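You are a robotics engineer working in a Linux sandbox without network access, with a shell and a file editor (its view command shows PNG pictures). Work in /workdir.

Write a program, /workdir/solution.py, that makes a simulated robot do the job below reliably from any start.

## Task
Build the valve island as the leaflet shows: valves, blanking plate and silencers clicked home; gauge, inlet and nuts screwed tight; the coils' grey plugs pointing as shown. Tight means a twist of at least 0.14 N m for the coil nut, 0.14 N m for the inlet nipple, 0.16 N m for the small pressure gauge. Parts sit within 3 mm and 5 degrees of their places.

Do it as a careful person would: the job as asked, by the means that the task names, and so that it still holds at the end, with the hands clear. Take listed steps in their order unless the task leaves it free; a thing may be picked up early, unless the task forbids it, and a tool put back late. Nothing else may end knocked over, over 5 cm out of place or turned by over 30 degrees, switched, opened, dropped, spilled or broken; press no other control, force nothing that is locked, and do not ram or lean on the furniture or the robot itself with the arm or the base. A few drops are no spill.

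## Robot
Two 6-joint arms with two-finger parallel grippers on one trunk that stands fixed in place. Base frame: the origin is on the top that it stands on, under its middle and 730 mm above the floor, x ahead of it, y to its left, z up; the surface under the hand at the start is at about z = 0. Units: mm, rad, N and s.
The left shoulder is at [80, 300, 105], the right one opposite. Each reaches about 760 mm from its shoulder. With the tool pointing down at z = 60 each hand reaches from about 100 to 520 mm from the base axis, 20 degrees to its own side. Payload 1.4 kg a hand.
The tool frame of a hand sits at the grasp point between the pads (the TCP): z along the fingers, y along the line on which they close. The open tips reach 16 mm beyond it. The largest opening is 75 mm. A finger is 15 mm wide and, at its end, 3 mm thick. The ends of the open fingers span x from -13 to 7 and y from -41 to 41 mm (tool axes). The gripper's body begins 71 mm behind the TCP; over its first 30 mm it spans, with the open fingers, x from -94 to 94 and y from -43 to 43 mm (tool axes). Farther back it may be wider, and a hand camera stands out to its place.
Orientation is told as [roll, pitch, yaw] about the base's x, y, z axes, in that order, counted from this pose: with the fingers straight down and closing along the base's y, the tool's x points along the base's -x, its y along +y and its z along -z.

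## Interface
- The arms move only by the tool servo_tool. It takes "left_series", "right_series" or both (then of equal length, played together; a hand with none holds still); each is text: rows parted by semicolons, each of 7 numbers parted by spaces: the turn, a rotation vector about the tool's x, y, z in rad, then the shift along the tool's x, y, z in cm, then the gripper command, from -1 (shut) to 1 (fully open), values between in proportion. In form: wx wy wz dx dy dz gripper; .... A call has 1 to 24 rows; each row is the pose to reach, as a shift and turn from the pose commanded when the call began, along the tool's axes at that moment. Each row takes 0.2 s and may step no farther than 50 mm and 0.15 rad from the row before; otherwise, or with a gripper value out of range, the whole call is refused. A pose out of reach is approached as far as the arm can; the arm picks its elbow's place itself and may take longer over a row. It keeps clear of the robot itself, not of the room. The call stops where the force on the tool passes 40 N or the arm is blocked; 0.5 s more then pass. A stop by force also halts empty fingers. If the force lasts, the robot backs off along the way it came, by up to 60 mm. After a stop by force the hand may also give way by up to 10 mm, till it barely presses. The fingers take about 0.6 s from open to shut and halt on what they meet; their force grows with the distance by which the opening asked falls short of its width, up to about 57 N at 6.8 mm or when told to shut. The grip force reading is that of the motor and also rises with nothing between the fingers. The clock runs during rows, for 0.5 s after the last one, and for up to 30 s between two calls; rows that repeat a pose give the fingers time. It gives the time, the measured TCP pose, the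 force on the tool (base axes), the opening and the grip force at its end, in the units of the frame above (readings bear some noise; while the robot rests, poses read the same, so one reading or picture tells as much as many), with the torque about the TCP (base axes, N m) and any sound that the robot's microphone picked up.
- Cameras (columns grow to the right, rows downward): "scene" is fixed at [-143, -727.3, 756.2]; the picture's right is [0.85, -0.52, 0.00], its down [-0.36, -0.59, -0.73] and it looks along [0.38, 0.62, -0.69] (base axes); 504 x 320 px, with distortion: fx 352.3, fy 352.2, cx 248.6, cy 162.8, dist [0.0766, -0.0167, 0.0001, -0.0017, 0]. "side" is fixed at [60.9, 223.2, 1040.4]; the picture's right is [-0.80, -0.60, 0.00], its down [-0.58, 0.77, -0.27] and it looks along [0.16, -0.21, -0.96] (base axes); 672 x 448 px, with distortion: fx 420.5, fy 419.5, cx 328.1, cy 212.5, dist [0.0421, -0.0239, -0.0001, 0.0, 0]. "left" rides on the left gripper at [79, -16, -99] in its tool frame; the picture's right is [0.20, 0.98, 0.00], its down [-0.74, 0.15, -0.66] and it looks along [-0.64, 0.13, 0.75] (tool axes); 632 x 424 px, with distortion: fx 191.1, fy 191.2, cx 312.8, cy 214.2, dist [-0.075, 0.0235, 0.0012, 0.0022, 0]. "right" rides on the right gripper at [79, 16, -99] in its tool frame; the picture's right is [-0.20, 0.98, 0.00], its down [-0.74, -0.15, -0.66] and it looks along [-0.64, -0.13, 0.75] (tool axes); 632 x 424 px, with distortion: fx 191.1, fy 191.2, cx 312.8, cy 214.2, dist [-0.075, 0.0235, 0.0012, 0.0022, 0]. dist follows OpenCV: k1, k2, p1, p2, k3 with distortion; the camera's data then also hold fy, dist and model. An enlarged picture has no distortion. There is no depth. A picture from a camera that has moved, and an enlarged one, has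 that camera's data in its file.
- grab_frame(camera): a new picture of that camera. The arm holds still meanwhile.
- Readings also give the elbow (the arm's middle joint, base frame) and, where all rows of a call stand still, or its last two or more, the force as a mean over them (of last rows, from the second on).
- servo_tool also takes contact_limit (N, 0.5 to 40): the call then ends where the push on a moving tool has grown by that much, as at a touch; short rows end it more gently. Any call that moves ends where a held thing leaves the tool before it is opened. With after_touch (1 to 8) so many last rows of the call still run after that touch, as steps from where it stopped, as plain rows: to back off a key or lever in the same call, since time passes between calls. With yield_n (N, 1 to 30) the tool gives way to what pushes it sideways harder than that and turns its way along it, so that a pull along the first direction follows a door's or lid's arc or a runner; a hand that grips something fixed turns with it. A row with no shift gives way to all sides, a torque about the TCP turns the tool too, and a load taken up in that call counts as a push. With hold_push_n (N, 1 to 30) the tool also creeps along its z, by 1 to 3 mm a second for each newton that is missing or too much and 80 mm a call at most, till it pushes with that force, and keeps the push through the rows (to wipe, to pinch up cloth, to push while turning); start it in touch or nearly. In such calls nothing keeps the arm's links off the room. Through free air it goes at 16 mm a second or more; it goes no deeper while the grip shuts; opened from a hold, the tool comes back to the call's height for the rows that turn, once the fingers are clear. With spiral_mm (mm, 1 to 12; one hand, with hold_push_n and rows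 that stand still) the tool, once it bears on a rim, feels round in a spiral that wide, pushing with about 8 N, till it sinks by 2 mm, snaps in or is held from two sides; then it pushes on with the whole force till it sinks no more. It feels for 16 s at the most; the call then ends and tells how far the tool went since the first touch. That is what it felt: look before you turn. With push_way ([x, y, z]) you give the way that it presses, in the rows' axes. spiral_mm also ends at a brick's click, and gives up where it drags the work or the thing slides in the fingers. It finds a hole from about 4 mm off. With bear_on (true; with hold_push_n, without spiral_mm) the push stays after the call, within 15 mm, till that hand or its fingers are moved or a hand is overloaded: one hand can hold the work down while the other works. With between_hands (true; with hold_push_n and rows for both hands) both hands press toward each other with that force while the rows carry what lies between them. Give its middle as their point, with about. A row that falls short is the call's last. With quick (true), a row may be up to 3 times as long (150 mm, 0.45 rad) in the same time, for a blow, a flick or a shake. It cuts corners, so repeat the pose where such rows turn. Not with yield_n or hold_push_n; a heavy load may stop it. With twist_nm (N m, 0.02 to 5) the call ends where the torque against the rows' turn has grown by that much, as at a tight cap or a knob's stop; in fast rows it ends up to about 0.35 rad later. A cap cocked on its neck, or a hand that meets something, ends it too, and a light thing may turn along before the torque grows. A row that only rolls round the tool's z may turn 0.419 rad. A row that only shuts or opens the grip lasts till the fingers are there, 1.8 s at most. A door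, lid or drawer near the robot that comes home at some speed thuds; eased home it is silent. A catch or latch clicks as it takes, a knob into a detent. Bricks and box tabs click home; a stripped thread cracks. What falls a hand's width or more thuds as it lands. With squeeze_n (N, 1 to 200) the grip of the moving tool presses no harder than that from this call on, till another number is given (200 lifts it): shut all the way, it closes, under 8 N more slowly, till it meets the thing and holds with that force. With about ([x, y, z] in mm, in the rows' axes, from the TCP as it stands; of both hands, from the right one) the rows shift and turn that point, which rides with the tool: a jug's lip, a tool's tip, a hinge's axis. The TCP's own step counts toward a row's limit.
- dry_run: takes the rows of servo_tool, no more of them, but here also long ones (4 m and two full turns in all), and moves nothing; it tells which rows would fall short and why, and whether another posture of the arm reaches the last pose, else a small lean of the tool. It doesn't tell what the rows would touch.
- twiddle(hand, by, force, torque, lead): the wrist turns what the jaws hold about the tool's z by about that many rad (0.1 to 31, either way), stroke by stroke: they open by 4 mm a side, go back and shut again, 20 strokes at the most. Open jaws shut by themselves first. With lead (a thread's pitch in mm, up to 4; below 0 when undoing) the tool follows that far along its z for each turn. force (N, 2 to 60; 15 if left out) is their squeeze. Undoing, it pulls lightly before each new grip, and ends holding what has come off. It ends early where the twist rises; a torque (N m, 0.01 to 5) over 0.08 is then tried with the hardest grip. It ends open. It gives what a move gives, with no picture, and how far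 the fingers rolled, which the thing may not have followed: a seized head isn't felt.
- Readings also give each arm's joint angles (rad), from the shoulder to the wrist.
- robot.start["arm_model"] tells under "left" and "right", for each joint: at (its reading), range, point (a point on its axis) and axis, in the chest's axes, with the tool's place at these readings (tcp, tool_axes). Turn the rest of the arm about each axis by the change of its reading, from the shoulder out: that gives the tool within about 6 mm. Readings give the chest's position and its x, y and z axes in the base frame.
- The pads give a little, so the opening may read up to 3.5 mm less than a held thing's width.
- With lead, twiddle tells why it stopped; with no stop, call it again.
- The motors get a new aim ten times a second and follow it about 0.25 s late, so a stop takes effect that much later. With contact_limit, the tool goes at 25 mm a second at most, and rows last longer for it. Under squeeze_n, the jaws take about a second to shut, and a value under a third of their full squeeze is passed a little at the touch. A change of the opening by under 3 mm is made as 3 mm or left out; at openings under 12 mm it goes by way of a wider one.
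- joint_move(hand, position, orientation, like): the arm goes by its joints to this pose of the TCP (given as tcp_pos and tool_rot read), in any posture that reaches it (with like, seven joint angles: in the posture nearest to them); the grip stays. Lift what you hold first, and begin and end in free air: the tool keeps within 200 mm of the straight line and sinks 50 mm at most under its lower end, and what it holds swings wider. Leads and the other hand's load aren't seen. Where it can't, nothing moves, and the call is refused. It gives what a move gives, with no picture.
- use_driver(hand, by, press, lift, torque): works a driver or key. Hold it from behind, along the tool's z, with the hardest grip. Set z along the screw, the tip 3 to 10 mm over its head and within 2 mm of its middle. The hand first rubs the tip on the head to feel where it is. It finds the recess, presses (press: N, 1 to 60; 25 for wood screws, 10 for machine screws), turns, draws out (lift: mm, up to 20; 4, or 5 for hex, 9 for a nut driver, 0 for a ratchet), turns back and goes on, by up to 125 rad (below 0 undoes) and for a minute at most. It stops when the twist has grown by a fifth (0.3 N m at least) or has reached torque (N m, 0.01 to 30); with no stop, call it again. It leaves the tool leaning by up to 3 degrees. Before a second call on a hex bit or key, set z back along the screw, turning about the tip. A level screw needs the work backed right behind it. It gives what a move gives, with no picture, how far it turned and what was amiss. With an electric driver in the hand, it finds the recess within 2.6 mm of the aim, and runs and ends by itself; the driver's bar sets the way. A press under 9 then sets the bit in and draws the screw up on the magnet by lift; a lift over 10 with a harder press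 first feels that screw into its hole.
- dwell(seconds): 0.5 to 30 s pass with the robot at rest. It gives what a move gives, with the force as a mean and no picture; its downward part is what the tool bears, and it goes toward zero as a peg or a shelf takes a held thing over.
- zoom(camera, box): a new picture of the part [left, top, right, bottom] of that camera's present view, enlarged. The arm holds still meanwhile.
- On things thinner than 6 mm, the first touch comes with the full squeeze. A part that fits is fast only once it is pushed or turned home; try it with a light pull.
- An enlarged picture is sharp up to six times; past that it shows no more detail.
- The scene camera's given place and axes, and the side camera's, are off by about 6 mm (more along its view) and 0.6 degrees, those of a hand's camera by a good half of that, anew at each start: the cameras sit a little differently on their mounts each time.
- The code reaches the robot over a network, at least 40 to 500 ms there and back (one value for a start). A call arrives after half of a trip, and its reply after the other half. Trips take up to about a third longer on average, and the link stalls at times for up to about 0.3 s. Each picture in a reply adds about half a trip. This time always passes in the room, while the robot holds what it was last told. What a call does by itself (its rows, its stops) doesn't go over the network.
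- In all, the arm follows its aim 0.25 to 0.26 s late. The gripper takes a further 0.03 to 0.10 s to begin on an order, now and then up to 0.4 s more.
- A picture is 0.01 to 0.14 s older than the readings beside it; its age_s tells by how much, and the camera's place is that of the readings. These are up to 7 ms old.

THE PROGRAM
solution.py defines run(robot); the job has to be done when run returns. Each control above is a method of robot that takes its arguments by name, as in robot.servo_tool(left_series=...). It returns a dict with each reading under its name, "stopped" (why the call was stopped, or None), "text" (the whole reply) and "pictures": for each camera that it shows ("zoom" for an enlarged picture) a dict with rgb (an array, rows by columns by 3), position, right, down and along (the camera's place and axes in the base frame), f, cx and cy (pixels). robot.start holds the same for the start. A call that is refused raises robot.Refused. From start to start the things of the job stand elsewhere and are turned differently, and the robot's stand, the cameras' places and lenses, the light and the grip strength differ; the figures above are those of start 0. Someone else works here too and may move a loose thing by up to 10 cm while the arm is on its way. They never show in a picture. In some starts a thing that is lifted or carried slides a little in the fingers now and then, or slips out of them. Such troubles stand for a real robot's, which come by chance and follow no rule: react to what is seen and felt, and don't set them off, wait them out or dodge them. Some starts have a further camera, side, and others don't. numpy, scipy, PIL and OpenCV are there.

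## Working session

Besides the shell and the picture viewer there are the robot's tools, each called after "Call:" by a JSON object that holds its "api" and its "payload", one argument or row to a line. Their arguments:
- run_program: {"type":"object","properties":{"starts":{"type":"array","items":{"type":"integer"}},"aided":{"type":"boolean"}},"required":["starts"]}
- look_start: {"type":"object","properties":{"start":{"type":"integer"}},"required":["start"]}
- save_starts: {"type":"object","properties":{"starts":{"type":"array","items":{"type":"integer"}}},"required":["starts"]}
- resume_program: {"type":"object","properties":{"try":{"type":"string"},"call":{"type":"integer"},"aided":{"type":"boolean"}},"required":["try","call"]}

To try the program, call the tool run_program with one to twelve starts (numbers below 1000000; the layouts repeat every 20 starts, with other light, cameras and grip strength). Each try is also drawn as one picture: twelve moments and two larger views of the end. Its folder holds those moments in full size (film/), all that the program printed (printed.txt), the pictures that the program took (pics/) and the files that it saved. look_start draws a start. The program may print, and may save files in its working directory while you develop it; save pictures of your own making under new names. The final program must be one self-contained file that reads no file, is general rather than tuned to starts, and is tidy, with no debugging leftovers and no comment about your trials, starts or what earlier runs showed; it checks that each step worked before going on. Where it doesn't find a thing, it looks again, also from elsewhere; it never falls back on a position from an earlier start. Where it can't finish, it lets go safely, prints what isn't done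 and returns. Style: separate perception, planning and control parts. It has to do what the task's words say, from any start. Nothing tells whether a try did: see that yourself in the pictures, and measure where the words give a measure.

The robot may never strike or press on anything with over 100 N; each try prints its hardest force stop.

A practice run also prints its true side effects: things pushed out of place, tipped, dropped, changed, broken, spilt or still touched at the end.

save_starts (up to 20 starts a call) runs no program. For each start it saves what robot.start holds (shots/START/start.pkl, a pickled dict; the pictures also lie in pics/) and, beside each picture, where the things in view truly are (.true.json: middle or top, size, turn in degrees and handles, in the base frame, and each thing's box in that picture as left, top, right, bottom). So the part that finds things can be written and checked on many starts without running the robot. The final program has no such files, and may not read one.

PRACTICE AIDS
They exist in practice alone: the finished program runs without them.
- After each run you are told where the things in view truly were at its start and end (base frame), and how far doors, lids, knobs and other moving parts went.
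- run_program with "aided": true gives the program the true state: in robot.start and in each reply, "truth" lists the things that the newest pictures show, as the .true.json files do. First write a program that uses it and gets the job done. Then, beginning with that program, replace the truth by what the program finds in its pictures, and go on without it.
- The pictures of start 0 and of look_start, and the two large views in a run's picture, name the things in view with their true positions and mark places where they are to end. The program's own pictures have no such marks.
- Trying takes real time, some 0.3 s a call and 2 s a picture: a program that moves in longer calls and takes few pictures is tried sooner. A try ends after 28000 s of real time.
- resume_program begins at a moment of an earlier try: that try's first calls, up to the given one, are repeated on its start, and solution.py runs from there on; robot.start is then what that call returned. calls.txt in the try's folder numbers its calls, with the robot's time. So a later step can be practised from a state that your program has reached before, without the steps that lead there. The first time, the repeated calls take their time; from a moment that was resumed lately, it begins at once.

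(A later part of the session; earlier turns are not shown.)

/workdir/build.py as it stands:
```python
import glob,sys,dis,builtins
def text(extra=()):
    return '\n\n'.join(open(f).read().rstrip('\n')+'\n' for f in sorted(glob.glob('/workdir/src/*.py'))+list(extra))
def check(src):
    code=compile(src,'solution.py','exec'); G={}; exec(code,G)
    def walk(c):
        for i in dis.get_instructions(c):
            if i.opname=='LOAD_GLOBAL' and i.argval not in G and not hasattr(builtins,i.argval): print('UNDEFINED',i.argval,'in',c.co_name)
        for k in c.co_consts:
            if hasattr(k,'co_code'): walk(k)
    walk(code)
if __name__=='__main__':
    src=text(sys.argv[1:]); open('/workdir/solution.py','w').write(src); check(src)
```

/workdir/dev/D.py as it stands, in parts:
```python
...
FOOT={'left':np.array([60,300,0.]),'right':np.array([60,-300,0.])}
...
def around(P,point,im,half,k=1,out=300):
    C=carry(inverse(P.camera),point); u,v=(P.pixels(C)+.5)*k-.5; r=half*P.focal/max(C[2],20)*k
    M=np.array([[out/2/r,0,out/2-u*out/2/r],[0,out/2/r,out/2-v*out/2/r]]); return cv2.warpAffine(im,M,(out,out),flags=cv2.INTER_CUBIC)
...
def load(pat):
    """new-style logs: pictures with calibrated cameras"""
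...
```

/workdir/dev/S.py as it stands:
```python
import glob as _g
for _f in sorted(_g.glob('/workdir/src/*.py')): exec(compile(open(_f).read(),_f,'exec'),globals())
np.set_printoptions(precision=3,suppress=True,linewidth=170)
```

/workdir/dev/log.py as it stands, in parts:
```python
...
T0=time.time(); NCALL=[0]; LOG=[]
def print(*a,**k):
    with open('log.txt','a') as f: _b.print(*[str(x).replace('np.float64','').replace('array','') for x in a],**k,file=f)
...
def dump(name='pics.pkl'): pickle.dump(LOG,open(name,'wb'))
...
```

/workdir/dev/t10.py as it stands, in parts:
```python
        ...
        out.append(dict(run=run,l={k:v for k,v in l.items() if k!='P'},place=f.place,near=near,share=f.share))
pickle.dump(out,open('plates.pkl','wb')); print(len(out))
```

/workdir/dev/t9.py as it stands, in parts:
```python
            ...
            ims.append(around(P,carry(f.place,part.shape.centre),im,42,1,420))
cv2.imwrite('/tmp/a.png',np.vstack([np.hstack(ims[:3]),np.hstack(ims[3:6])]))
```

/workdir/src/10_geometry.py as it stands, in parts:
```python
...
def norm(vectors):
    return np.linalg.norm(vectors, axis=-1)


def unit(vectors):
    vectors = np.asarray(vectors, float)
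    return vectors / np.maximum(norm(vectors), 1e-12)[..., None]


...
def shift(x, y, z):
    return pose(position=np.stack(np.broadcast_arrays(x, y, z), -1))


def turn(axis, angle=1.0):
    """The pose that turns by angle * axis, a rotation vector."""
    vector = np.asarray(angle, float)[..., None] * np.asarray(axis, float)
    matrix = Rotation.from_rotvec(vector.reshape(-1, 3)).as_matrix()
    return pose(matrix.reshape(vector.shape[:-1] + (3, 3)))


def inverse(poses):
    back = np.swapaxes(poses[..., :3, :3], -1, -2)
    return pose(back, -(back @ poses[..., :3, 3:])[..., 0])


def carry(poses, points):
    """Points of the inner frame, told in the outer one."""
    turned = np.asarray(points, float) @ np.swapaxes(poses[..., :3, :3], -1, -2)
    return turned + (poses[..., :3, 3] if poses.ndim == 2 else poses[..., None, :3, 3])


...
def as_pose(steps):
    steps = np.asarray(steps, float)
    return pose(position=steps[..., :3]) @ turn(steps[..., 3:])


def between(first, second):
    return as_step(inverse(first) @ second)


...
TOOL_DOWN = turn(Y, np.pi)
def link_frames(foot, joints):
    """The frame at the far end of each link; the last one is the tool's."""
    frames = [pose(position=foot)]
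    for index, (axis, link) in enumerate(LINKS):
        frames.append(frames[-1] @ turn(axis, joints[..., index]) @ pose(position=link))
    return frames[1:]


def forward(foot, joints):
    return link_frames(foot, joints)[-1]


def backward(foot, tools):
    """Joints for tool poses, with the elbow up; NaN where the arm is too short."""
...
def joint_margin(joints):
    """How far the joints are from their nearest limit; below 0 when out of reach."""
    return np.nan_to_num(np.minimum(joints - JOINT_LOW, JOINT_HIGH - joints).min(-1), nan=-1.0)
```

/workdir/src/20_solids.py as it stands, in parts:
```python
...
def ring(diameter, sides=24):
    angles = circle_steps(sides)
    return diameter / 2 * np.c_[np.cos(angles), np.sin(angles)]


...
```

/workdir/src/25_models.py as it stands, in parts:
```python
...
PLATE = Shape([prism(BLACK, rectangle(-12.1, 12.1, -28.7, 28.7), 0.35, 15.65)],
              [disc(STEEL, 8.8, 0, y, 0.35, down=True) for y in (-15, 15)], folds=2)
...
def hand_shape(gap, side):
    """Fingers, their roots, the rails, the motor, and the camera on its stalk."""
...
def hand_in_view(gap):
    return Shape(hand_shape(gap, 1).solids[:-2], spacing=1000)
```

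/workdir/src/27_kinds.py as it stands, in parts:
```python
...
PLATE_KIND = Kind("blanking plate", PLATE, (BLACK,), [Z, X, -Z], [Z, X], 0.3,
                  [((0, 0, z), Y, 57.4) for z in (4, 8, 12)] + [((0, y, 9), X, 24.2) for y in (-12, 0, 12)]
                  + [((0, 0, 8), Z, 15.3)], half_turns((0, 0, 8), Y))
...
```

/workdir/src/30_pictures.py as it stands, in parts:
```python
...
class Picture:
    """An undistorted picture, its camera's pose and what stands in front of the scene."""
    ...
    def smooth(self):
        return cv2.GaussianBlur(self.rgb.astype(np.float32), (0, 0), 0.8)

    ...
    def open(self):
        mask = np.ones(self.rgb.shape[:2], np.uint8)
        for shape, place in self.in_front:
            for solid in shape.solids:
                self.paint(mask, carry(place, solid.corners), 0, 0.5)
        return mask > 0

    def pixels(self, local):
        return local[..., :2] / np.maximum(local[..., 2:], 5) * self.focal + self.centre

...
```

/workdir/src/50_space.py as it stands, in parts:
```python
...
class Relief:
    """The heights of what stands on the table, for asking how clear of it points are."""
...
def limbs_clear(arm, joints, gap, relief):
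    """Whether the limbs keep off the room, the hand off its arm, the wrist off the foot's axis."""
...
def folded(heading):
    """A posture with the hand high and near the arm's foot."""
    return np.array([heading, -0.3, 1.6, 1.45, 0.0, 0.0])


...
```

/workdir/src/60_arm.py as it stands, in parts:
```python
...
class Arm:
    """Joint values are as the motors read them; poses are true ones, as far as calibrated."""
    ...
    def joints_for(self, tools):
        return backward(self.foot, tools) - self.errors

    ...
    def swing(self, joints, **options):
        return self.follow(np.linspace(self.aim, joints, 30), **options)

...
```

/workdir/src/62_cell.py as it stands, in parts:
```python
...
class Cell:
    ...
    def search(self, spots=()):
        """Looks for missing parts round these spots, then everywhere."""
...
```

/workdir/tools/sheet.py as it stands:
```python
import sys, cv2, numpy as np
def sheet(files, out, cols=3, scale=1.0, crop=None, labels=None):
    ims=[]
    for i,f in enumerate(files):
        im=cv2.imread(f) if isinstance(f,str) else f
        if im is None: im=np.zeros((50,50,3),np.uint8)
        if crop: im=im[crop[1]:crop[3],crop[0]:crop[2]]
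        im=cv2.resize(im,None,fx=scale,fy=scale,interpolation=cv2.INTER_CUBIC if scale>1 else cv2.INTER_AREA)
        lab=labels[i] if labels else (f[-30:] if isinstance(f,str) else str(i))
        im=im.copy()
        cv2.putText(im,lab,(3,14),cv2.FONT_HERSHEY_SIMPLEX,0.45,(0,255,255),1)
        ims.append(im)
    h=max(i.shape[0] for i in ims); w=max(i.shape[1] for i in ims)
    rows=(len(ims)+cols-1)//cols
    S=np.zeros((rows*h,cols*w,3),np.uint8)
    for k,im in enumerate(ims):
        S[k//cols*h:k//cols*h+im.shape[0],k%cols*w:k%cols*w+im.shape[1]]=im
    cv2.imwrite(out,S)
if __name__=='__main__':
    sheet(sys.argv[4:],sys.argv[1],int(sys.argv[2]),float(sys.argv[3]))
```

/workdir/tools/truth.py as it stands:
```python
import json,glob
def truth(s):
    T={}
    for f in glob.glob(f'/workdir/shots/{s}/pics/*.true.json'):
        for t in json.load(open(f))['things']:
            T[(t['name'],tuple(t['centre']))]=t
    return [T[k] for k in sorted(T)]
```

```bash
cd /workdir/dev && cat > t11.py <<'E'
from D import *
O=pickle.load(open('plates.pkl','rb'))
def pic(l):
    d=dict(l['pic']); d['rgb']=np.ascontiguousarray(cv2.imdecode(d['rgb'],1)[...,::-1]); P=Picture(d,l['camera'],l['gains'])
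    P.in_front=[(hand_in_view(round(l['gap'],1)),inverse(l['mount']))]; return P
def bright(P,place,pts):
    px=P.pixels(carry(inverse(P.camera)@place,pts)); return cv2.remap(P.smooth.mean(2),px[None].astype(np.float32),None,cv2.INTER_LINEAR)[0]
ims=[]
for k,o in enumerate(O):
    P=pic(o['l']); place=o['place']; tw=PLATE_KIND.twins[0]
    face=[unit(carry(inverse(p),P.camera[:3,3]))[2] for p in (place,place@tw)]
    believed=face[0]<0
    p=place if face[0]<face[1] else place@tw
    s=[]
    for y in(-15,15):
        def circ(*ds): return np.concatenate([np.c_[ring(d,24)+[0,y],np.full(24,.35)] for d in ds])
        h=bright(P,p,circ(2,4,6)); r=bright(P,p,circ(13,15,17)); c=bright(P,p,circ(8,9,10,11))
        s.append('%5.1f/%5.1f sd%4.1f cham%5.1f'%(np.median(h),np.median(r),1.5*np.median(np.abs(r-np.median(r))),np.percentile(c,93)))
    print(k,o['run'],o['l']['n'],'up %.1f'%place[2,2],'facing %.2f'%-min(face),'holes' if believed else 'plain',*s)
    im=np.clip(P.rgb[...,::-1].astype(float)*2.5,0,255).astype(np.uint8); im=around(P,carry(place,PLATE.centre),im,36,1,170); cv2.putText(im,str(k),(2,14),0,.5,(0,0,255),1); ims.append(im)
cv2.imwrite('/tmp/a.png',np.vstack([np.hstack(ims[i:i+8]) for i in range(0,64,8)]))
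E
python t11.py
```

```text
0 025_start34 558 up 1.0 facing 0.87 plain   5.8/  5.9 sd 1.2 cham  7.5  10.8/ 11.1 sd 2.5 cham 12.9
1 025_start36 571 up 1.0 facing 0.76 plain  11.3/ 11.2 sd 0.8 cham 12.1  11.4/ 12.3 sd 1.1 cham 13.6
2 025_start38 585 up 1.0 facing 0.85 plain   7.9/  7.9 sd 0.7 cham  8.6   9.1/  9.1 sd 1.8 cham 10.7
3 026_start38 583 up 1.0 facing 0.86 plain   4.6/  4.9 sd 0.7 cham  5.7   5.0/  5.1 sd 0.9 cham  6.3
4 028_start60 510 up 1.0 facing 0.88 plain   8.2/  8.7 sd 0.9 cham  9.6   8.5/  9.0 sd 0.9 cham  9.8
5 028_start61 543 up 1.0 facing 0.90 plain  22.5/ 21.7 sd 5.4 cham 26.4   8.3/  8.7 sd 1.3 cham  9.9
6 028_start62 582 up 1.0 facing 0.87 plain   9.6/  9.7 sd 1.1 cham 10.4  21.3/ 22.1 sd 2.5 cham 23.4
7 028_start63 619 up 1.0 facing 0.86 plain  18.9/ 19.0 sd 1.7 cham 21.0  29.8/ 28.6 sd 5.2 cham 32.8
8 028_start64 553 up 1.0 facing 0.81 plain   6.0/  6.4 sd 0.9 cham  7.4   5.6/  6.7 sd 1.0 cham  6.8
9 028_start65 564 up 1.0 facing 0.87 plain   5.7/  6.4 sd 1.2 cham  8.7   6.0/  6.5 sd 1.4 cham  8.2
10 030_start66 601 up 0.0 facing -0.03 plain  15.0/ 16.2 sd 2.1 cham 17.5  17.3/ 19.7 sd 3.3 cham 21.5
11 030_start66 618 up 1.0 facing 0.85 plain   7.3/  8.1 sd 0.9 cham  9.5   8.6/  8.8 sd 0.8 cham  9.8
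12 030_start67 534 up 0.0 facing 0.39 plain   8.0/  8.7 sd 1.0 cham 10.1   7.7/  8.1 sd 1.7 cham  9.6
13 030_start67 551 up -0.0 facing 0.94 plain   4.1/  4.4 sd 1.3 cham  5.9   4.3/  4.2 sd 0.9 cham  6.1
14 030_start67 569 up 1.0 facing 0.87 plain   9.0/  9.4 sd 1.5 cham 11.3  10.1/ 11.2 sd 2.2 cham 12.2
15 030_start68 586 up 1.0 facing 0.88 plain   5.8/  6.4 sd 0.8 cham  7.2   5.8/  6.6 sd 0.6 cham  7.0
16 030_start69 614 up 1.0 facing 0.86 plain  16.8/ 16.8 sd 3.0 cham 18.9   5.5/  6.0 sd 1.5 cham  7.0
17 030_start69 634 up 1.0 facing 0.86 plain   5.6/  5.7 sd 1.8 cham  7.0  13.7/ 14.6 sd 1.8 cham 16.9
18 030_start69 654 up 1.0 facing 0.81 plain   4.9/  4.9 sd 1.7 cham  7.2  17.6/ 17.5 sd 4.1 cham 20.3
19 030_start69 674 up 1.0 facing 0.86 plain   4.7/  5.2 sd 1.5 cham  6.9  12.8/ 13.8 sd 2.4 cham 15.8
20 030_start69 694 up 1.0 facing 0.80 plain  16.5/ 17.0 sd 3.6 cham 20.4   4.6/  5.1 sd 1.3 cham  6.9
21 030_start69 714 up 1.0 facing 0.79 plain   3.7/  4.1 sd 1.6 cham  5.7  17.6/ 16.4 sd 6.0 cham 20.7
22 030_start69 734 up 1.0 facing 0.86 plain   4.4/  4.5 sd 1.5 cham  5.5  13.0/ 13.6 sd 3.9 cham 15.1
23 030_start69 754 up 1.0 facing 0.86 plain   4.2/  4.5 sd 1.3 cham  6.4  14.2/ 13.9 sd 2.8 cham 15.6
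24 030_start69 774 up 1.0 facing 0.86 plain   3.7/  4.0 sd 1.8 cham  5.3  12.9/ 12.0 sd 3.4 cham 15.0
25 030_start69 777 up -1.0 facing 0.37 holes  10.4/ 10.4 sd 2.2 cham 12.3  35.5/ 35.8 sd10.1 cham 43.2
26 030_start69 797 up 1.0 facing 0.86 plain   4.6/  4.5 sd 1.2 cham  6.6  12.9/ 12.7 sd 2.4 cham 15.1
27 030_start69 817 up 1.0 facing 0.73 plain   6.6/  6.5 sd 2.4 cham  8.9  31.0/ 30.4 sd 8.0 cham 36.6
28 030_start69 837 up 1.0 facing 0.74 plain   7.5/  7.2 sd 2.9 cham 10.1  31.9/ 30.5 sd 6.9 cham 36.9
29 030_start69 857 up 1.0 facing 0.86 plain   5.0/  5.8 sd 1.5 cham  7.6  14.6/ 14.7 sd 1.6 cham 16.7
30 030_start69 877 up 1.0 facing 0.86 plain   3.5/  3.6 sd 1.1 cham  5.9   2.6/  3.3 sd 1.2 cham  5.1
31 030_start69 898 up 1.0 facing 0.85 plain   3.0/  3.6 sd 1.3 cham  4.7   3.1/  3.7 sd 1.1 cham  5.6
32 030_start69 919 up 1.0 facing 0.86 plain   2.9/  2.7 sd 1.0 cham  4.4   3.2/  3.0 sd 1.2 cham  4.8
33 030_start70 558 up 1.0 facing 0.86 plain   6.9/  7.0 sd 0.9 cham  8.0   6.7/  6.8 sd 1.2 cham  8.7
34 030_start71 530 up 1.0 facing 0.86 plain   5.0/  4.8 sd 1.5 cham  6.3   6.7/  6.5 sd 2.1 cham 10.9
35 034_start72 646 up 1.0 facing 0.82 plain   6.5/  6.9 sd 1.4 cham  8.7   6.3/  6.8 sd 1.1 cham  8.3
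36 034_start74 653 up 1.0 facing 0.86 plain   7.0/  6.9 sd 1.2 cham  8.2  12.0/ 12.2 sd 4.2 cham 15.2
37 034_start76 601 up 1.0 facing 0.83 plain   6.3/  6.7 sd 0.8 cham  7.6   7.0/  7.2 sd 2.9 cham 10.0
38 034_start77 1089 up 1.0 facing 0.83 plain  11.2/ 11.3 sd 2.2 cham 13.2  13.7/ 13.8 sd 4.9 cham 16.2
39 037_start78 660 up 1.0 facing 0.90 plain   6.4/  6.4 sd 0.8 cham  7.6   6.0/  6.8 sd 0.9 cham  7.9
40 037_start79 584 up 1.0 facing 0.76 plain   9.6/  9.3 sd 1.0 cham 11.3   9.8/ 10.0 sd 1.0 cham 11.8
41 037_start79 607 up 1.0 facing 0.86 plain  12.0/ 12.3 sd 1.9 cham 14.2  12.3/ 11.8 sd 1.3 cham 13.1
42 037_start92 620 up 1.0 facing 0.78 plain   4.1/  4.4 sd 0.6 cham  5.6   5.5/  5.8 sd 1.2 cham  6.7
43 037_start93 583 up 1.0 facing 0.82 plain  14.9/ 15.0 sd 1.2 cham 16.7  15.9/ 16.5 sd 2.6 cham 18.5
44 037_start95 626 up 1.0 facing 0.86 plain   2.7/  2.7 sd 0.5 cham  3.3   2.8/  2.9 sd 0.5 cham  3.9
45 037_start97 558 up 1.0 facing 0.84 plain  10.0/  9.3 sd 5.1 cham 12.6  11.0/ 11.1 sd 2.1 cham 13.2
46 040_start80 549 up 1.0 facing 0.88 plain   5.5/  5.6 sd 1.2 cham  7.3   5.2/  5.4 sd 1.6 cham  7.3
47 040_start81 625 up 1.0 facing 0.85 plain  17.3/ 17.1 sd 5.4 cham 20.7   8.0/  7.6 sd 1.1 cham  8.9
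48 040_start82 596 up 1.0 facing 0.86 plain  18.4/ 19.2 sd 2.3 cham 20.3  10.6/ 11.1 sd 1.7 cham 12.6
49 040_start83 599 up 1.0 facing 0.84 plain  23.8/ 24.5 sd 1.1 cham 25.4  46.9/ 46.2 sd 8.8 cham 51.3
50 040_start84 618 up 1.0 facing 0.91 plain  22.6/ 22.7 sd 5.8 cham 25.4  22.7/ 23.3 sd10.2 cham 37.1
51 040_start85 617 up 1.0 facing 0.86 plain   8.5/  8.7 sd 1.1 cham  9.9   8.0/  8.4 sd 1.7 cham 10.0
52 041_start86 831 up -0.0 facing 0.17 holes  15.0/ 55.9 sd 3.3 cham 56.1  18.0/ 62.7 sd 1.8 cham 64.3
53 041_start86 850 up 1.0 facing 0.83 plain  12.4/ 12.8 sd 0.9 cham 13.1  12.9/ 14.0 sd 1.2 cham 14.7
54 041_start87 482 up -0.0 facing 0.84 plain   0.2/  1.9 sd 0.8 cham 11.5   0.3/  2.6 sd 1.6 cham 15.0
55 041_start87 504 up 1.0 facing 0.79 plain   0.5/  5.6 sd 0.8 cham  9.7   0.4/  5.5 sd 0.6 cham 12.1
56 041_start87 602 up -1.0 facing 0.83 holes   0.6/  6.9 sd 1.7 cham 42.5   0.5/  6.8 sd 0.8 cham 26.6
57 041_start87 621 up -1.0 facing 0.56 holes   0.8/ 16.2 sd 2.8 cham 19.8   0.4/ 12.4 sd 2.5 cham 25.8
58 041_start87 642 up -0.0 facing 0.90 plain   2.7/  2.7 sd 0.5 cham  3.3   2.7/  2.6 sd 0.4 cham  3.3
59 041_start87 663 up 1.0 facing 0.79 plain   5.8/  5.6 sd 0.7 cham  7.1   5.8/  5.6 sd 0.8 cham  6.7
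60 041_start88 580 up 1.0 facing 0.85 plain   3.8/  4.2 sd 0.4 cham  4.7   4.0/  4.6 sd 0.7 cham  5.0
61 041_start89 573 up 1.0 facing 0.86 plain   4.8/  4.9 sd 1.0 cham  6.1  11.2/ 12.0 sd 3.5 cham 14.5
62 041_start90 615 up 1.0 facing 0.83 plain   6.4/  6.8 sd 0.9 cham  7.8   6.8/  6.6 sd 0.9 cham  7.9
63 041_start91 546 up 1.0 facing 0.85 plain   7.0/  7.1 sd 3.0 cham  8.4  12.3/ 11.9 sd 4.3 cham 15.3
```

View /tmp/a.png

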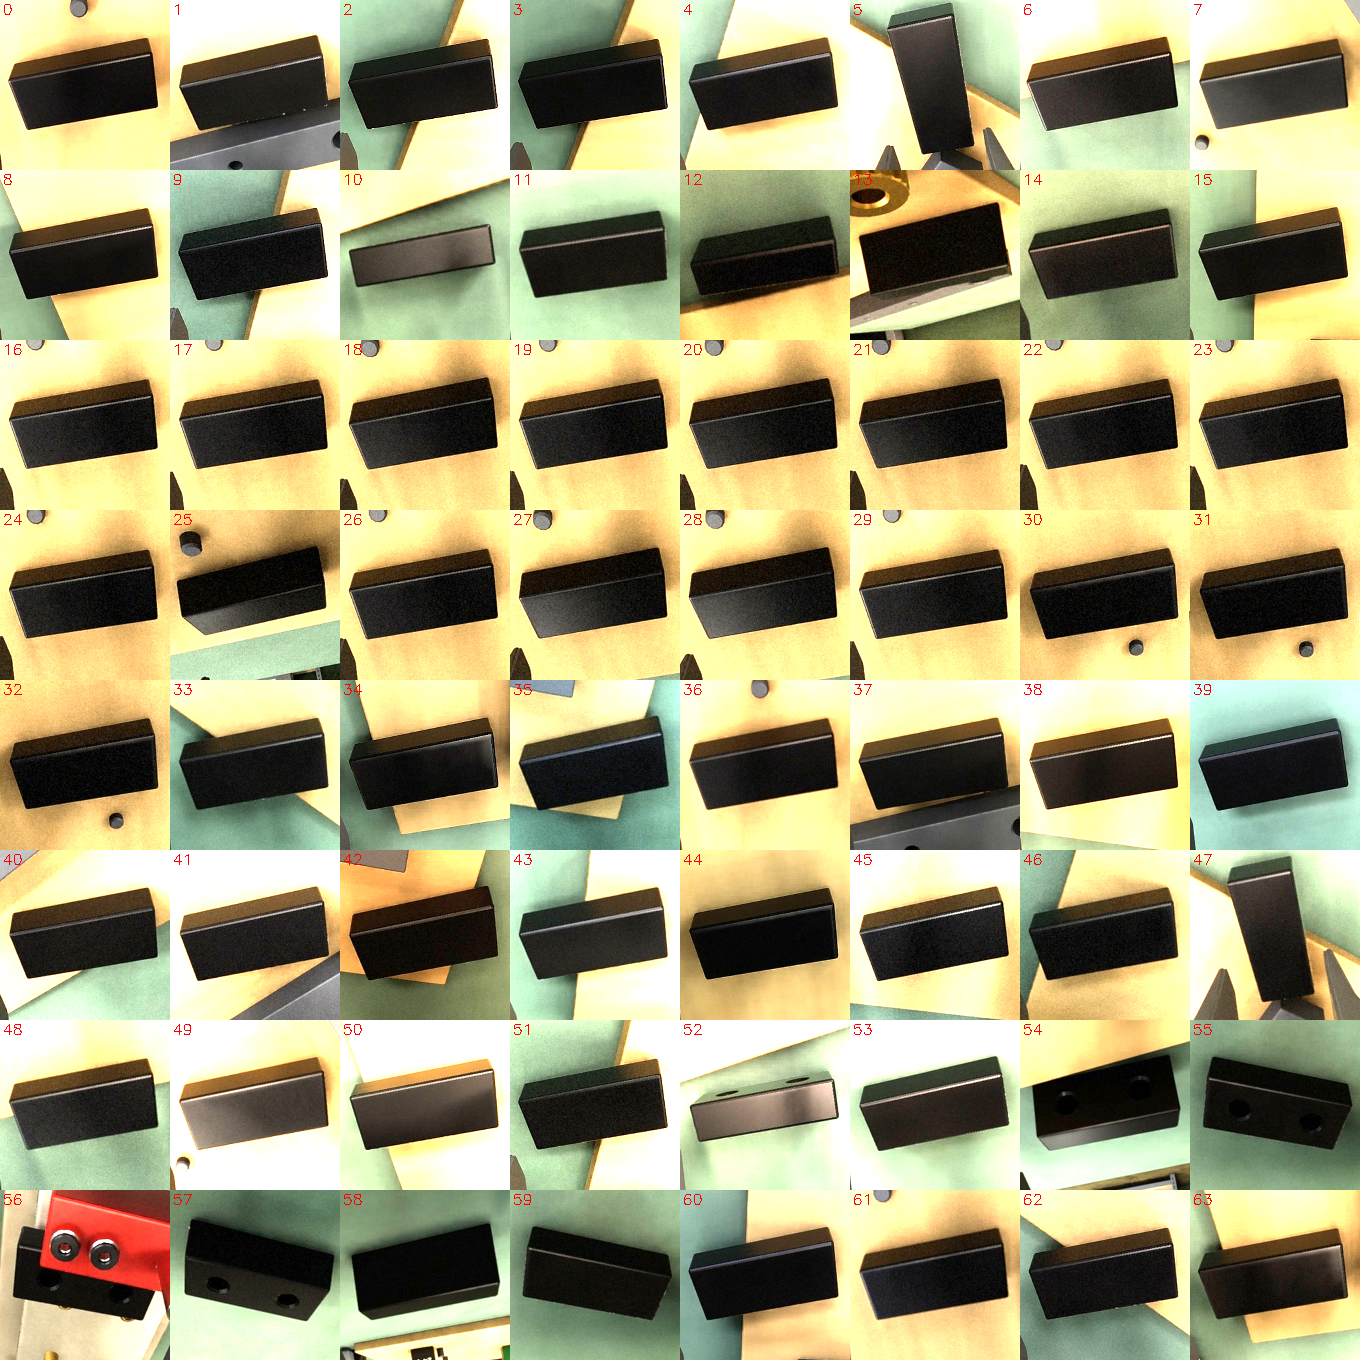

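```bash
cd /workdir && cat dev/e3.py | head -40; grep -n "robot's body" runs/04*/log.txt runs/03*/log.txt | cut -c1-330 | head -50; sed -n 95,153p src/10_geometry.py
```

```text
def run(robot):
    rng=np.random.default_rng(1); out=[]
    arms=[Arm(robot,'left'),Arm(robot,'right')]
    for a in arms: a.swing(folded(a.side*.3),hold=2)
    a=arms[0]
    try:
        for mode,n in(('self',350),('pole',150)):
            a.swing(a.joints_for(P_(a,260,0 if mode=='self' else .7,150,0)),hold=2); T0=forward(a.foot,a.aim); k=0
            while k<n:
                d=rng.normal(size=2)*.4
                if mode=='self': T=P_(a,rng.uniform(40,190),rng.uniform(-.6,.6),rng.uniform(10,220),rng.uniform(-2.05,2.05),*d)
                else: T=P_(a,rng.uniform(200,380),rng.uniform(1.2,1.75),rng.uniform(10,220),rng.uniform(-2.05,2.05),*d)
                s=between(T0,T); u=np.linspace(0,1,30)[:,None]; q=backward(a.foot,T0@as_pose(u*s))
                if joint_margin(q).min()<.02 or np.abs(np.diff(q,axis=0)).max()>.3: continue
                k+=1; r=robot.dry_run(left_series=' '.join('%.5f'%v for v in np.r_[s[3:],s[:3]/10,1]))
                out.append((mode,T0,s,r['text']))
                if k<4: print(r['text'][-300:], list(r.keys())[:8])
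        q=a.joints_for(P_(a,300,.2,150,.5,.2,.1)); T=forward(a.foot,q)
        for dz in(0,1):
            r=a.note(robot.joint_move(hand='left',position=list(T[:3,3]+dz),orientation=list(Rotation.from_matrix((T@inverse(TOOL_DOWN))[:3,:3]).as_euler('xyz'))))
            print(r['time_s'],r['text'][-200:]); a.aim=backward(a.foot,moved(T,[dz]*3)); print(a.joints-a.aim); a.shake(); print(a.joints-a.aim)
    finally: pickle.dump(out,open('dry.pkl','wb'))
runs/041_start86/log.txt:10:    refit 0.75 0.70 d9.5 <<276 left hand out of reach, approached as far as the arm can: row 3 (row 3: the arm would meet the robot's body; short by 7.>>
runs/041_start86/log.txt:13:    ANCHOR REFUSED refit 0.90 0.67 d1.7 <<283 left hand out of reach, approached as far as the arm can: row 1 (row 1: the arm would meet the robot's body; short by 3.>> ANCHOR REFUSED <<285 left hand out of reach, approached as far as the arm can: row 1 (row 1: the arm would meet the robot's body; sho
runs/041_start86/log.txt:16:    refit 0.92 0.68 d0.9 <<294 left hand out of reach, approached as far as the arm can: row 2 (row 2: the arm would meet the robot's body; short by 4.>>
runs/041_start86/log.txt:19:    ANCHOR REFUSED refit 0.89 0.66 d0.6 <<301 left hand out of reach, approached as far as the arm can: row 3 (row 3: the arm would meet the robot's body; short by 5.>> <<303 left hand out of reach, approached as far as the arm can: row 2 (row 2: the arm would meet the robot's body; short by 14>>
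runs/041_start86/log.txt:22:    refit 0.92 0.69 d0.7 <<313 left hand out of reach, approached as far as the arm can: row 3 (row 3: the arm would meet the robot's body; short by 11>>
runs/041_start86/log.txt:24:    <<317 left hand out of reach, approached as far as the arm can: row 17 (row 17: the arm would meet the robot's body; short by >>
runs/041_start86/log.txt:29:    refit 0.88 0.78 d0.6 <<326 left hand out of reach, approached as far as the arm can: row 4 (row 4: the arm would meet the robot's body; short by 6.>>
runs/041_start86/log.txt:32:    refit 0.92 0.69 d0.8 <<334 left hand out of reach, approached as far as the arm can: row 2 (row 2: the arm would meet the robot's body; short by 5.>>
runs/041_start86/log.txt:35:    refit 0.89 0.79 d1.0 <<343 left hand out of reach, approached as far as the arm can: row 4 (row 4: the arm would meet the robot's body; short by 5.>>
runs/041_start86/log.txt:46:    refit 0.82 0.56 d12.0 <<563 left hand out of reach, approached as far as the arm can: row 2 (row 2: the arm would meet the robot's body; short by 6.>>
runs/041_start86/log.txt:49:    refit 0.84 0.69 d2.3 <<572 left hand out of reach, approached as far as the arm can: row 3 (row 3: the arm would meet the robot's body; short by 11>>
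runs/041_start86/log.txt:52:    ANCHOR REFUSED refit 0.81 0.57 d2.2 <<579 left hand out of reach, approached as far as the arm can: row 3 (row 3: the arm would meet the robot's body; short by 4.>> ANCHOR REFUSED <<581 left hand out of reach, approached as far as the arm can: row 1 (row 1: the arm would meet the robot's body; sho
runs/041_start86/log.txt:55:    ANCHOR REFUSED refit 0.85 0.56 d1.1 <<588 left hand out of reach, approached as far as the arm can: row 2 (row 2: the arm would meet the robot's body; short by 4.>> ANCHOR REFUSED <<590 left hand out of reach, approached as far as the arm can: row 1 (row 1: the arm would meet the robot's body; sho
runs/041_start86/log.txt:58:    refit 0.82 0.76 d1.3 <<599 left hand out of reach, approached as far as the arm can: row 4 (row 4: the arm would meet the robot's body; short by 9.>>
runs/041_start86/log.txt:61:    refit 0.84 0.60 d1.2 <<606 left hand out of reach, approached as far as the arm can: row 4 (row 4: the arm would meet the robot's body; short by 5.>> ANCHOR REFUSED <<608 left hand out of reach, approached as far as the arm can: row 1 (row 1: the arm would meet the robot's body; short by 5.>> ANCH
runs/041_start86/log.txt:64:    refit 0.82 0.59 d1.2 <<616 left hand out of reach, approached as far as the arm can: row 2 (row 2: the arm would meet the robot's body; short by 5.>>
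runs/041_start86/log.txt:67:    refit 0.81 0.60 d0.6 <<625 left hand out of reach, approached as far as the arm can: row 3 (row 3: the arm would meet the robot's body; short by 12>>
runs/041_start86/log.txt:70:    refit 0.80 0.62 d0.6 <<633 left hand out of reach, approached as far as the arm can: row 2 (row 2: the arm would meet the robot's body; short by 8.>>
runs/030_start67/log.txt:8:    refit 0.84 0.87 d1.7 gap9.8 <287 right hand out of reach, approached as far as the arm can: row 2 (row 2: the arm would meet the robot's body; short by 4>
runs/030_start67/log.txt:13:    refit 0.85 0.84 d1.4 gap9.8 <310 right hand out of reach, approached as far as the arm can: row 2 (row 2: the arm would meet the robot's body; short by 7>


# ======================================================================================
# Geometry: the arms
# ======================================================================================

# Joints, alike for both arms: heading, shoulder, elbow, wrist pitch, wrist yaw, roll.
SHOULDER = np.array([20.0, 0, 105])
UPPER_ARM = np.array([0.0, 0, 264])
FOREARM = np.array([-60.0, 0, 245])
WRIST = np.array([0.0, 0, 74])
HAND = np.array([44.0, 0, 166.25])
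LINKS = [(Z, SHOULDER), (Y, UPPER_ARM), (Y, FOREARM), (Y, WRIST), (X, np.zeros(3)), (Z, HAND)]
JOINT_LOW = np.array([-2.5, -1.53, 0.04, -1.535, -1.53, -2.055])
JOINT_HIGH = np.array([2.5, 2.05, 3.05, 1.535, 1.53, 2.055])
TOOL_DOWN = turn(Y, np.pi)


def link_frames(foot, joints):
    """The frame at the far end of each link; the last one is the tool's."""
    frames = [pose(position=foot)]
    for index, (axis, link) in enumerate(LINKS):
        frames.append(frames[-1] @ turn(axis, joints[..., index]) @ pose(position=link))
    return frames[1:]


def forward(foot, joints):
    return link_frames(foot, joints)[-1]


def backward(foot, tools):
    """Joints for tool poses, with the elbow up; NaN where the arm is too short."""
    wrist = tools[..., :3, 3] - tools[..., :3, :3] @ HAND - foot
    heading = np.arctan2(wrist[..., 1], wrist[..., 0])
    local = turn(Z, -heading) @ tools
    pitch = np.arctan2(local[..., 0, 2], local[..., 2, 2]) % (2 * np.pi)
    side = -np.arcsin(np.clip(local[..., 1, 2], -1, 1))
    roll = np.arctan2(local[..., 1, 0], local[..., 1, 1])
    out = np.hypot(wrist[..., 0], wrist[..., 1]) - SHOULDER[0] - WRIST[2] * np.sin(pitch)
    up = wrist[..., 2] - SHOULDER[2] - WRIST[2] * np.cos(pitch)
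    upper, fore = norm(UPPER_ARM), norm(FOREARM)
    cosine = (out ** 2 + up ** 2 - upper ** 2 - fore ** 2) / (2 * upper * fore)
    bend = np.arccos(np.where(np.abs(cosine) < 1, cosine, np.nan))
    shoulder = np.arctan2(out, up) - np.arctan2(fore * np.sin(bend), upper + fore * np.cos(bend))
    elbow = bend - np.arctan2(FOREARM[0], FOREARM[2])
    return np.stack([heading, shoulder, elbow, pitch - shoulder - elbow, side, roll], -1)


def jacobian(foot, joints):
    """The tool's motion in base axes (shift, then turn) for each joint's."""
    frames = link_frames(foot, joints)
    origins = [np.asarray(foot)] + [frame[:3, 3] for frame in frames[:-1]]
    axes = np.array([frame[:3, :3] @ axis for frame, (axis, _) in zip(frames, LINKS)])
    return np.r_[np.cross(axes, frames[-1][:3, 3] - origins).T, axes.T]


def joint_margin(joints):
    """How far the joints are from their nearest limit; below 0 when out of reach."""
    return np.nan_to_num(np.minimum(joints - JOINT_LOW, JOINT_HIGH - joints).min(-1), nan=-1.0)
```

```bash
cd /workdir && ls runs/*/dry.pkl; sed -n 1,16p runs/041_start86/log.txt | cut -c1-300; cd dev; python - <<'E'
from D import *
import glob
for f in glob.glob('/workdir/runs/*/dry.pkl'):
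    O=pickle.load(open(f,'rb'))
    P=[o for o in O if o[0]=='pole']
    print(len(P)); 
    for o in P[:12]: print(o[3][-260:].replace('\n',' / '))
E
```

```text
runs/012_start20/dry.pkl
   found 14 err [-1.23  0.27 -0.52] [2.81 2.11 0.49]
slid l [260.  -1.] -170 -> [230.  10.] 144 got [239.   2.] 152
slid l [239.   2.] 152 -> [215.  10.] 134 got [226.   4.] 141
[166 t229] gauge r SEAT c2 w40 [0. 0.] [ 289. -415.   33.]
    refit 0.96 0.76 d3.0 gap38.4 (-4.1 7.6 20.0) (-0.7 0.1 3.8) 2.6:4 2.6:6 2.6:3 2.6:8 2.6:3 2.6:4 2.6:10 2.6:6 2.6:6 2.6:28 | 39 seated 0.94 0.51 z0.0 yaw-2.0
[248 t316] inlet nipple r stage [159. -85.  10.] c16 w42 [8. 8.] [ 422. -274.   19.]
    refit 0.84 0.89 d1.9 gap40.7
[269 t339] inlet nipple l stage [410. 360.   9.] c10 w11 [45. 45.] [150. -70.  10.]
inlet nipple: the left arm was stopped: out of reach
    refit 0.75 0.70 d9.5 <<276 left hand out of reach, approached as far as the arm can: row 3 (row 3: the arm would meet the robot's body; short by 7.>>
[278 t352] inlet nipple l stage [410. 360.   9.] c10 w22 [52. 38.] [148. -78.  14.]
inlet nipple: the left arm was stopped: out of reach
    ANCHOR REFUSED refit 0.90 0.67 d1.7 <<283 left hand out of reach, approached as far as the arm can: row 1 (row 1: the arm would meet the robot's body; short by 3.>> ANCHOR REFUSED <<285 left hand out of reach, approached as far as the arm can: row 1 (row 1: the arm would meet the robot's body; s
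[287 t363] inlet nipple l stage [410. 360.   9.] c11 w11 [54. 38.] [148. -79.  15.]
inlet nipple: the left arm was stopped: out of reach
    refit 0.92 0.68 d0.9 <<294 left hand out of reach, approached as far as the arm can: row 2 (row 2: the arm would meet the robot's body; short by 4.>>
150
every row is in reach
every row is in reach
every row is in reach
left hand would fall short: row 1 (row 1: the arm would meet the robot's body; short by 73.0 mm and 0.087 rad; another posture of the arm reaches the last pose)
left hand would fall short: row 1 (row 1: the arm would meet the robot's body; short by 24.0 mm and 0.105 rad; no clear posture reaches the last pose from here)
every row is in reach
every row is in reach
every row is in reach
left hand would fall short: row 1 (row 1: the arm would meet the robot's body; short by 83.0 mm and 0.524 rad; no clear posture reaches the last pose from here)
left hand would fall short: row 1 (row 1: the arm would meet the robot's body; short by 35.0 mm and 0.209 rad; no clear posture reaches the last pose from here)
every row is in reach
left hand would fall short: row 1 (row 1: the arm would meet the robot's body; short by 12.0 mm and 0.105 rad; no clear posture reaches the last pose from here)
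```

```bash
cd /workdir && cat > dev/e20.py <<'E'
import pickle
def run(robot):
    rng=np.random.default_rng(robot.start['left_joint angles'][1].__hash__()%1000); out=[]
    arms=[Arm(robot,'left'),Arm(robot,'right')]
    for a in arms: a.swing(folded(a.side*.3),hold=2)
    empty=Relief([])
    try:
      for a in arms:
        for x,y,z in ((230,60,150),):
            T=shift(x,y*a.side,z)@turn(Z,-.9*a.side)@TOOL_DOWN; a.swing(a.joints_for(T),hold=2); T0=forward(a.foot,a.aim); k=0
            while k<330:
                ang=rng.uniform(-1.2,1.2); r=rng.uniform(70,200)
                w=rng.normal(size=3)*[.5,.5,0]
                T=shift(r*np.cos(ang),r*np.sin(ang),rng.choice([rng.uniform(15,60),rng.uniform(60,250)]))@as_pose(np.r_[0,0,0,w])@turn(Z,rng.uniform(-3.1,3.1))@TOOL_DOWN
                s=between(T0,T); u=np.linspace(0,1,30)[:,None]; q=backward(a.foot,T0@as_pose(u*s))
                if joint_margin(q).min()<.02 or np.abs(np.diff(q,axis=0)).max()>.3 or not limbs_clear(a,q,75,empty).all(): continue
                k+=1; r=robot.dry_run(**{a.hand+'_series':' '.join('%.5f'%v for v in np.r_[s[3:],s[:3]/10,1])})
                out.append((a.hand,T0,s,r['text']))
        a.swing(folded(a.side*.3),hold=2)
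    finally: pickle.dump(out,open('dry.pkl','wb'))
E
python build.py dev/e20.py
```

```text
(no output)
```

Call:
{"api": "run_program", "payload": {
  "starts": [86]
}}

```text
start 86: the program ran to its end; ended at 63 s after 666 calls; force stops 0; side effects: none; picture: runs/042_start86/film.png
truly, at the start (base frame, mm): valve manifold middle [259.0, -1.0, 20.0], turned -170.0 degrees; solenoid coil middle [321.0, 268.0, 23.0], turned -71.0 degrees; solenoid coil middle [341.0, 172.0, 23.0], turned -128.0 degrees; solenoid coil middle [434.0, 161.0, 23.0], turned 84.0 degrees; blue valve middle [270.0, 195.0, 43.0], turned -90.0 degrees; coil nut middle [206.0, -308.0, 15.0], turned 112.0 degrees; red valve middle [277.0, 388.0, 22.0], turned 90.0 degrees; coil nut middle [247.0, -207.0, 6.0], turned -162.0 degrees; green valve middle [235.0, 261.0, 22.0], turned 109.0 degrees; coil nut middle [279.0, -480.0, 15.0], turned -116.0 degrees; blanking plate middle [331.0, -234.0, 13.0], turned -98.0 degrees; silencer middle [315.0, -352.0, 17.0], turned 64.0 degrees; silencer middle [443.0, -358.0, 8.0], turned -18.0 degrees; inlet nipple middle [425.0, -276.0, 19.0], turned 65.0 degrees; small pressure gauge middle [292.0, -414.0, 27.0], turned 53.0 degrees; valve board middle [315.0, 265.0, 10.0], turned -90.0 degrees
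truly, at the end (base frame, mm): valve manifold middle [259.0, -1.0, 20.0], turned -170.0 degrees; solenoid coil middle [321.0, 268.0, 23.0], turned -71.0 degrees; solenoid coil middle [341.0, 172.0, 23.0], turned -128.0 degrees; solenoid coil middle [434.0, 161.0, 23.0], turned 84.0 degrees; blue valve middle [270.0, 195.0, 43.0], turned -90.0 degrees; coil nut middle [206.0, -308.0, 15.0], turned 112.0 degrees; red valve middle [277.0, 388.0, 22.0], turned 90.0 degrees; coil nut middle [247.0, -207.0, 6.0], turned -162.0 degrees; green valve middle [235.0, 261.0, 22.0], turned 109.0 degrees; coil nut middle [279.0, -480.0, 15.0], turned -116.0 degrees; blanking plate middle [331.0, -234.0, 13.0], turned -98.0 degrees; silencer middle [315.0, -352.0, 17.0], turned 64.0 degrees; silencer middle [443.0, -358.0, 8.0], turned -18.0 degrees; inlet nipple middle [425.0, -276.0, 19.0], turned 65.0 degrees; small pressure gauge middle [292.0, -414.0, 27.0], turned 53.0 degrees; fittings board middle [292.0, -378.0, 13.0], turned -91.0 degrees
```

```bash
cd /workdir/dev && cat > t12.py <<'E'
from D import *
import re
O=pickle.load(open('/workdir/runs/042_start86/dry.pkl','rb'))
rows=[]
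for h,T0,s,t in O:
    side=1 if h=='left' else -1
    m=re.search(r'short by ([\d.]+) mm and ([\d.]+) rad',t)
    bad=bool(m)
    if bad and "body" not in t: print(t); continue
    u=1-float(m[1])/norm(s[:3]) if bad else 1
    us=np.linspace(0,u,20)[:,None] if not bad else np.array([[u]])
    T=T0@as_pose(us*s); q=backward(FOOT[h],T); F=link_frames(FOOT[h],q)
    sh=hand_shape(75,side)
    d=[]
    for so in sh.solids:
        p=carry(F[-1],so.corners); d.append(np.hypot(p[...,0],p[...,1]).min())
    for f in F[2:5]: d.append(np.hypot(f[:,0,3],f[:,1,3]).min())
    p=F[3][:,:3,3]-60*F[3][:,:3,0]; d.append(np.hypot(p[:,0],p[:,1]).min())
    rows.append((bad,T[-1][2,3],*d))
R=np.array(rows); np.set_printoptions(precision=0,suppress=True,linewidth=200)
print('fingers x4, roots x2, rails, motor, cam, stalk, wrist, knuckle, j5, j5motor')
print('ok n',(R[:,0]==0).sum(),'min',R[R[:,0]==0,2:].min(0))
B=R[R[:,0]==1]; print('bad',len(B)); m=B[:,2:12].min(1); print(np.percentile(m,[0,5,25,50,75,95,100]))
print(B[np.argsort(-m)][:40])
print(np.percentile(R[R[:,0]==0,2:12].min(1),[0,5,25,50]))
E
python t12.py
```

```text
fingers x4, roots x2, rails, motor, cam, stalk, wrist, knuckle, j5, j5motor
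ok n 474 min [31. 10. 32. 19.  3.  3.  3.  2.  1. 10.  7.  6.  6.  7.]
bad 186
[  1.   5.  13.  24.  35.  53. 125.]
[[  1.  25. 179. 186. 193. 196. 199. 203. 206. 226. 125. 141. 288. 282. 282. 334.]
 [  1.  37. 183. 183. 122. 107. 180. 105. 114. 140. 119. 133. 172. 172. 172. 226.]
 [  1.  31. 184. 172. 137. 106. 165.  97.  98.  99.  97. 110. 126. 130. 130. 189.]
 [  1.  49.  92.  96. 166. 173.  98. 188. 119. 138. 183. 179. 223. 206. 206. 200.]
 [  1.  51. 173. 155. 197. 188. 150. 183. 146. 143.  87. 102. 168. 177. 177. 233.]
 [  1.  53. 186. 177. 114.  79. 169.  81.  88.  95. 111. 114. 132. 122. 122. 181.]
 [  1.  40. 162. 162.  82.  73. 168.  73.  90. 101. 128. 127. 162. 144. 144. 200.]
 [  1.  58. 191. 169. 128.  90. 157.  82.  82.  71.  92.  99.  89. 101. 101. 160.]
 [  1.  29.  56.  69. 102. 114.  94. 138. 107. 145. 112. 126. 240. 223. 223. 255.]
 [  1.  28. 120. 128.  54.  63. 144.  74.  91. 131.  82.  95. 210. 200. 200. 229.]
 [  1.  51. 122.  66. 181. 156.  51. 148.  65.  55. 150. 107.  98.  89.  89. 114.]
 [  1.  47. 115. 124.  50.  54. 141.  55.  79. 112. 125. 139. 177. 172. 172. 219.]
 [  1.  32. 130. 136.  53.  50. 145.  49.  70.  98. 112. 121. 152. 146. 146. 184.]
 [  1.  51.  48.  48. 122. 124.  59. 141.  75.  78. 134. 112. 139. 130. 130. 172.]
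 [  1.  56.  69.  47. 145. 143.  48. 136.  56.  68.  92.  86. 125. 102. 102. 145.]
 [  1.  50. 113.  59. 174. 151.  46. 144.  61.  52. 146. 102.  95.  86.  86. 122.]
 [  1.  42.  51.  45. 119. 123.  57. 142.  74.  85. 156. 125. 147. 142. 142. 182.]
 [  1.  39. 160. 140.  91.  54. 129.  45.  50.  45.  76.  74.  92.  76.  76. 106.]
 [  1.  38. 153. 146.  75.  51. 139.  44.  57.  82.  78.  91. 141. 117. 117. 173.]
 [  1.  34.  88.  58. 153. 135.  56. 127.  65. 100.  44.  59. 148. 138. 138. 144.]
 [  1.  51. 108. 105.  78.  52. 103.  50.  60.  98.  44.  58. 161. 165. 165. 174.]
 [  1.  63. 128. 130.  52.  45. 133.  44.  60.  96.  69.  82. 150. 139. 139. 193.]
 [  1.  49.  75.  50. 148. 135.  49. 129.  58.  43. 122.  81.  98.  71.  71.  61.]
 [  1.  93. 125.  82. 166. 132.  70. 119.  65.  72.  43.  54.  91.  97.  97. 157.]
 [  1.  87. 146. 135.  68.  43. 129.  49.  51.  61. 136.  94.  98.  88.  88.  29.]
 [  1.  46. 160. 150. 163. 146. 146. 140. 134. 127.  43.  60. 154. 159. 159. 217.]
 [  1.  78. 148. 138.  78.  42. 130.  54.  56.  44.  95.  70.  93.  74.  74. 120.]
 [  1.  30. 135. 122.  72.  56. 115.  56.  61.  93.  42.  56. 123. 121. 121. 135.]
 [  1.  29.  72.  45. 151. 145.  41. 138.  56.  47.  98.  87.  82.  81.  81.  61.]
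 [  1.  32.  72.  45. 150. 144.  42. 137.  57.  41. 105.  83.  73.  75.  75. 103.]
 [  1.  65. 155. 139.  89.  41. 136.  43.  59.  45. 127.  86.  83.  77.  77. 129.]
 [  1.  57.  95.  58. 143. 126.  46. 117.  40.  42.  50.  62. 103.  65.  65.  34.]
 [  1.  37. 133. 133.  60.  38. 138.  54.  70.  70. 126. 100. 115. 111. 111. 134.]
 [  1.  47. 148. 142.  72.  49. 136.  55.  62.  38. 111.  78.  72.  70.  70.  99.]
 [  1.  23. 132. 114. 170. 157. 109. 150. 105.  98.  38.  49. 132. 132. 132. 142.]
 [  1.  30.  85.  52. 160. 146.  46. 137.  56.  38.  89.  81.  62.  73.  73. 123.]
 [  1.  42. 136. 136.  56.  38. 132.  37.  54.  86.  72.  86. 121. 117. 117. 147.]
 [  1. 158. 126.  64. 166. 119.  41.  99.  37.  42. 169.  91.  66.  62.  62.   6.]
 [  1.  28. 124. 125.  53.  56. 127.  57.  69. 107.  37.  51. 157. 157. 157. 165.]
 [  1.  52.  63.  38. 136. 123.  36. 115.  45.  78.  37.  51. 125. 105. 105. 151.]]
[ 1. 10. 40. 63.]
```

```bash
cd /workdir/dev && cat > t13.py <<'E'
from D import *
import re
O=pickle.load(open('/workdir/runs/042_start86/dry.pkl','rb'))
good=[];bad=[]
def pts(h,q):
    F=link_frames(FOOT[h],q); sh=hand_shape(75,1 if h=='left' else -1)
    return carry(F[-1],sh.corners)
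for h,T0,s,t in O:
    m=re.search(r'short by ([\d.]+) mm and ([\d.]+) rad',t)
    u=1-float(m[1])/norm(s[:3]) if m else 1
    q=backward(FOOT[h],T0@as_pose(np.linspace(0,u,20)[:,None]*s))
    good.append(pts(h,q).reshape(-1,3))
    if m: bad.append((pts(h,q[-1]),h,q[-1]))
G=np.concatenate(good)
np.set_printoptions(precision=0,suppress=True,linewidth=200)
print('lowest z of ok points, by x (rows) and y')
ys=np.arange(-220,221,20); print('    ',ys)
for x in np.arange(-40,200,10):
    print('%4d'%x,np.array([ (G[(np.abs(G[:,0]-x)<5)&(np.abs(G[:,1]-y)<10),2].tolist() or [999]) and min(G[(np.abs(G[:,0]-x)<5)&(np.abs(G[:,1]-y)<10),2].tolist() or [999]) for y in ys]).round().astype(int))
pickle.dump((G,bad),open('/tmp/gb.pkl','wb'))
E
python t13.py
```

```text
lowest z of ok points, by x (rows) and y
     [-220 -200 -180 -160 -140 -120 -100  -80  -60  -40  -20    0   20   40   60   80  100  120  140  160  180  200  220]
 -40 [999 999  40  59  57  52  33  99  87  90 118 254 232  94  92  94  87  71  95 210  48 181 186]
 -30 [999 999  64  67  44  34  11  57  74  73  91 217 218  96  96  77  77  90 102  96  58 184 180]
 -20 [ 60  58  48  51  53   9  24  55  58  85 119 191 157 104  79  68  44  96  92  50  67  61 184]
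 -10 [ 69  64  48  51  87  24  23  17  69  77  98 153 118 104  67  34  21  64  80  59  74  70 104]
   0 [ 69  65  51  54  51  38  16  35  56  83  97 124 105  77  44  19   9  30  76  68  60  74  77]
  10 [ 92  55  58  44  55  29  34  37  59  67  73 103  65  47  35  25  18  21  77  71  70  82  67]
  20 [ 76  61  58  18  14  41  23  40  45  61  71  94  54  64  42  18  24  40  57  42  58  70 115]
  30 [999  84  47  17  -5  21  18  29  39  43  44  56  45  51  38  19  16  47  33  48  63  74  86]
  40 [132  91  54  18   4   3  24  17  21 -13 -15  53  28  31  27   2  22  54  28  21  49  68  94]
  50 [278  77  23  23  30  10   0  19  20 -20  -8   6  26  12 -21   1  11  37  31  15  67  54 103]
  60 [ 89  70  24   1  -8  13  -1   7  -1 -11 -12   0  17   5 -12 -22  15  14   4   6  50  66 113]
  70 [ 95  83  18   4  -8  -1   2   5   7 -10 -28 -12 -17  -4 -14 -10   2  23   4   5  30  64 121]
  80 [101  94  20   9  -1  -1   1  -6   0 -17 -39 -17 -27  -6  -7 -10  16  12   4  24  27  74  89]
  90 [101 102  11  11   6   5   1 -15   3 -22 -28  -8 -16   1  -5  -2  10   2  18  26  11  57 132]
 100 [104  29  19  17  15  -7  -2 -14  -5 -30 -11 -15 -17  -4  -7  -6  -9  -9  -5  18  11  33 127]
 110 [109  23  25  14  20  -7   5  -2   2 -22 -13 -19 -21 -10   0  -2  -8 -13 -20  24  33  39  66]
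 120 [106  40  28   9  18  -5   0  -6  -8 -18  -6 -26   0  -6   1   0   2 -11 -19  29   9  34  72]
 130 [110  66  30  15  17  14  13  -1  -9 -11   1 -22 -18  -6 -10  -9  -6 -10 -11  11  12  45  61]
 140 [ 82  75  37  20  16  20  18  -6 -10  -5   0 -15 -11  -9  -7 -10 -12 -20  18  17  32  27  44]
 150 [ 53  49  38  19  27   3   4 -24 -15  -5 -10 -20 -13  -6  -7 -10 -10 -17   1   4  34  35  36]
 160 [ 57  50  42  46  33   0   7 -26 -19 -19  -3 -20  -8   4   9  -8  -9  -1   9  16  42  11  32]
 170 [ 53  72  61  42  14  10   7   1 -13  -8 -11  -6 -14   7  -8  -5 -11   1  12  51  20  25  51]
 180 [ 75  53  76  38  12  16  21   0   8 -14  -2 -20   3   1   1 -11  -1   2  27  58  33  21  79]
 190 [999  99  72  32  18  24  -8   7  11  -6  -4   2  -6  -1 -16 -19   3  32  33  47  29  74  94]
```

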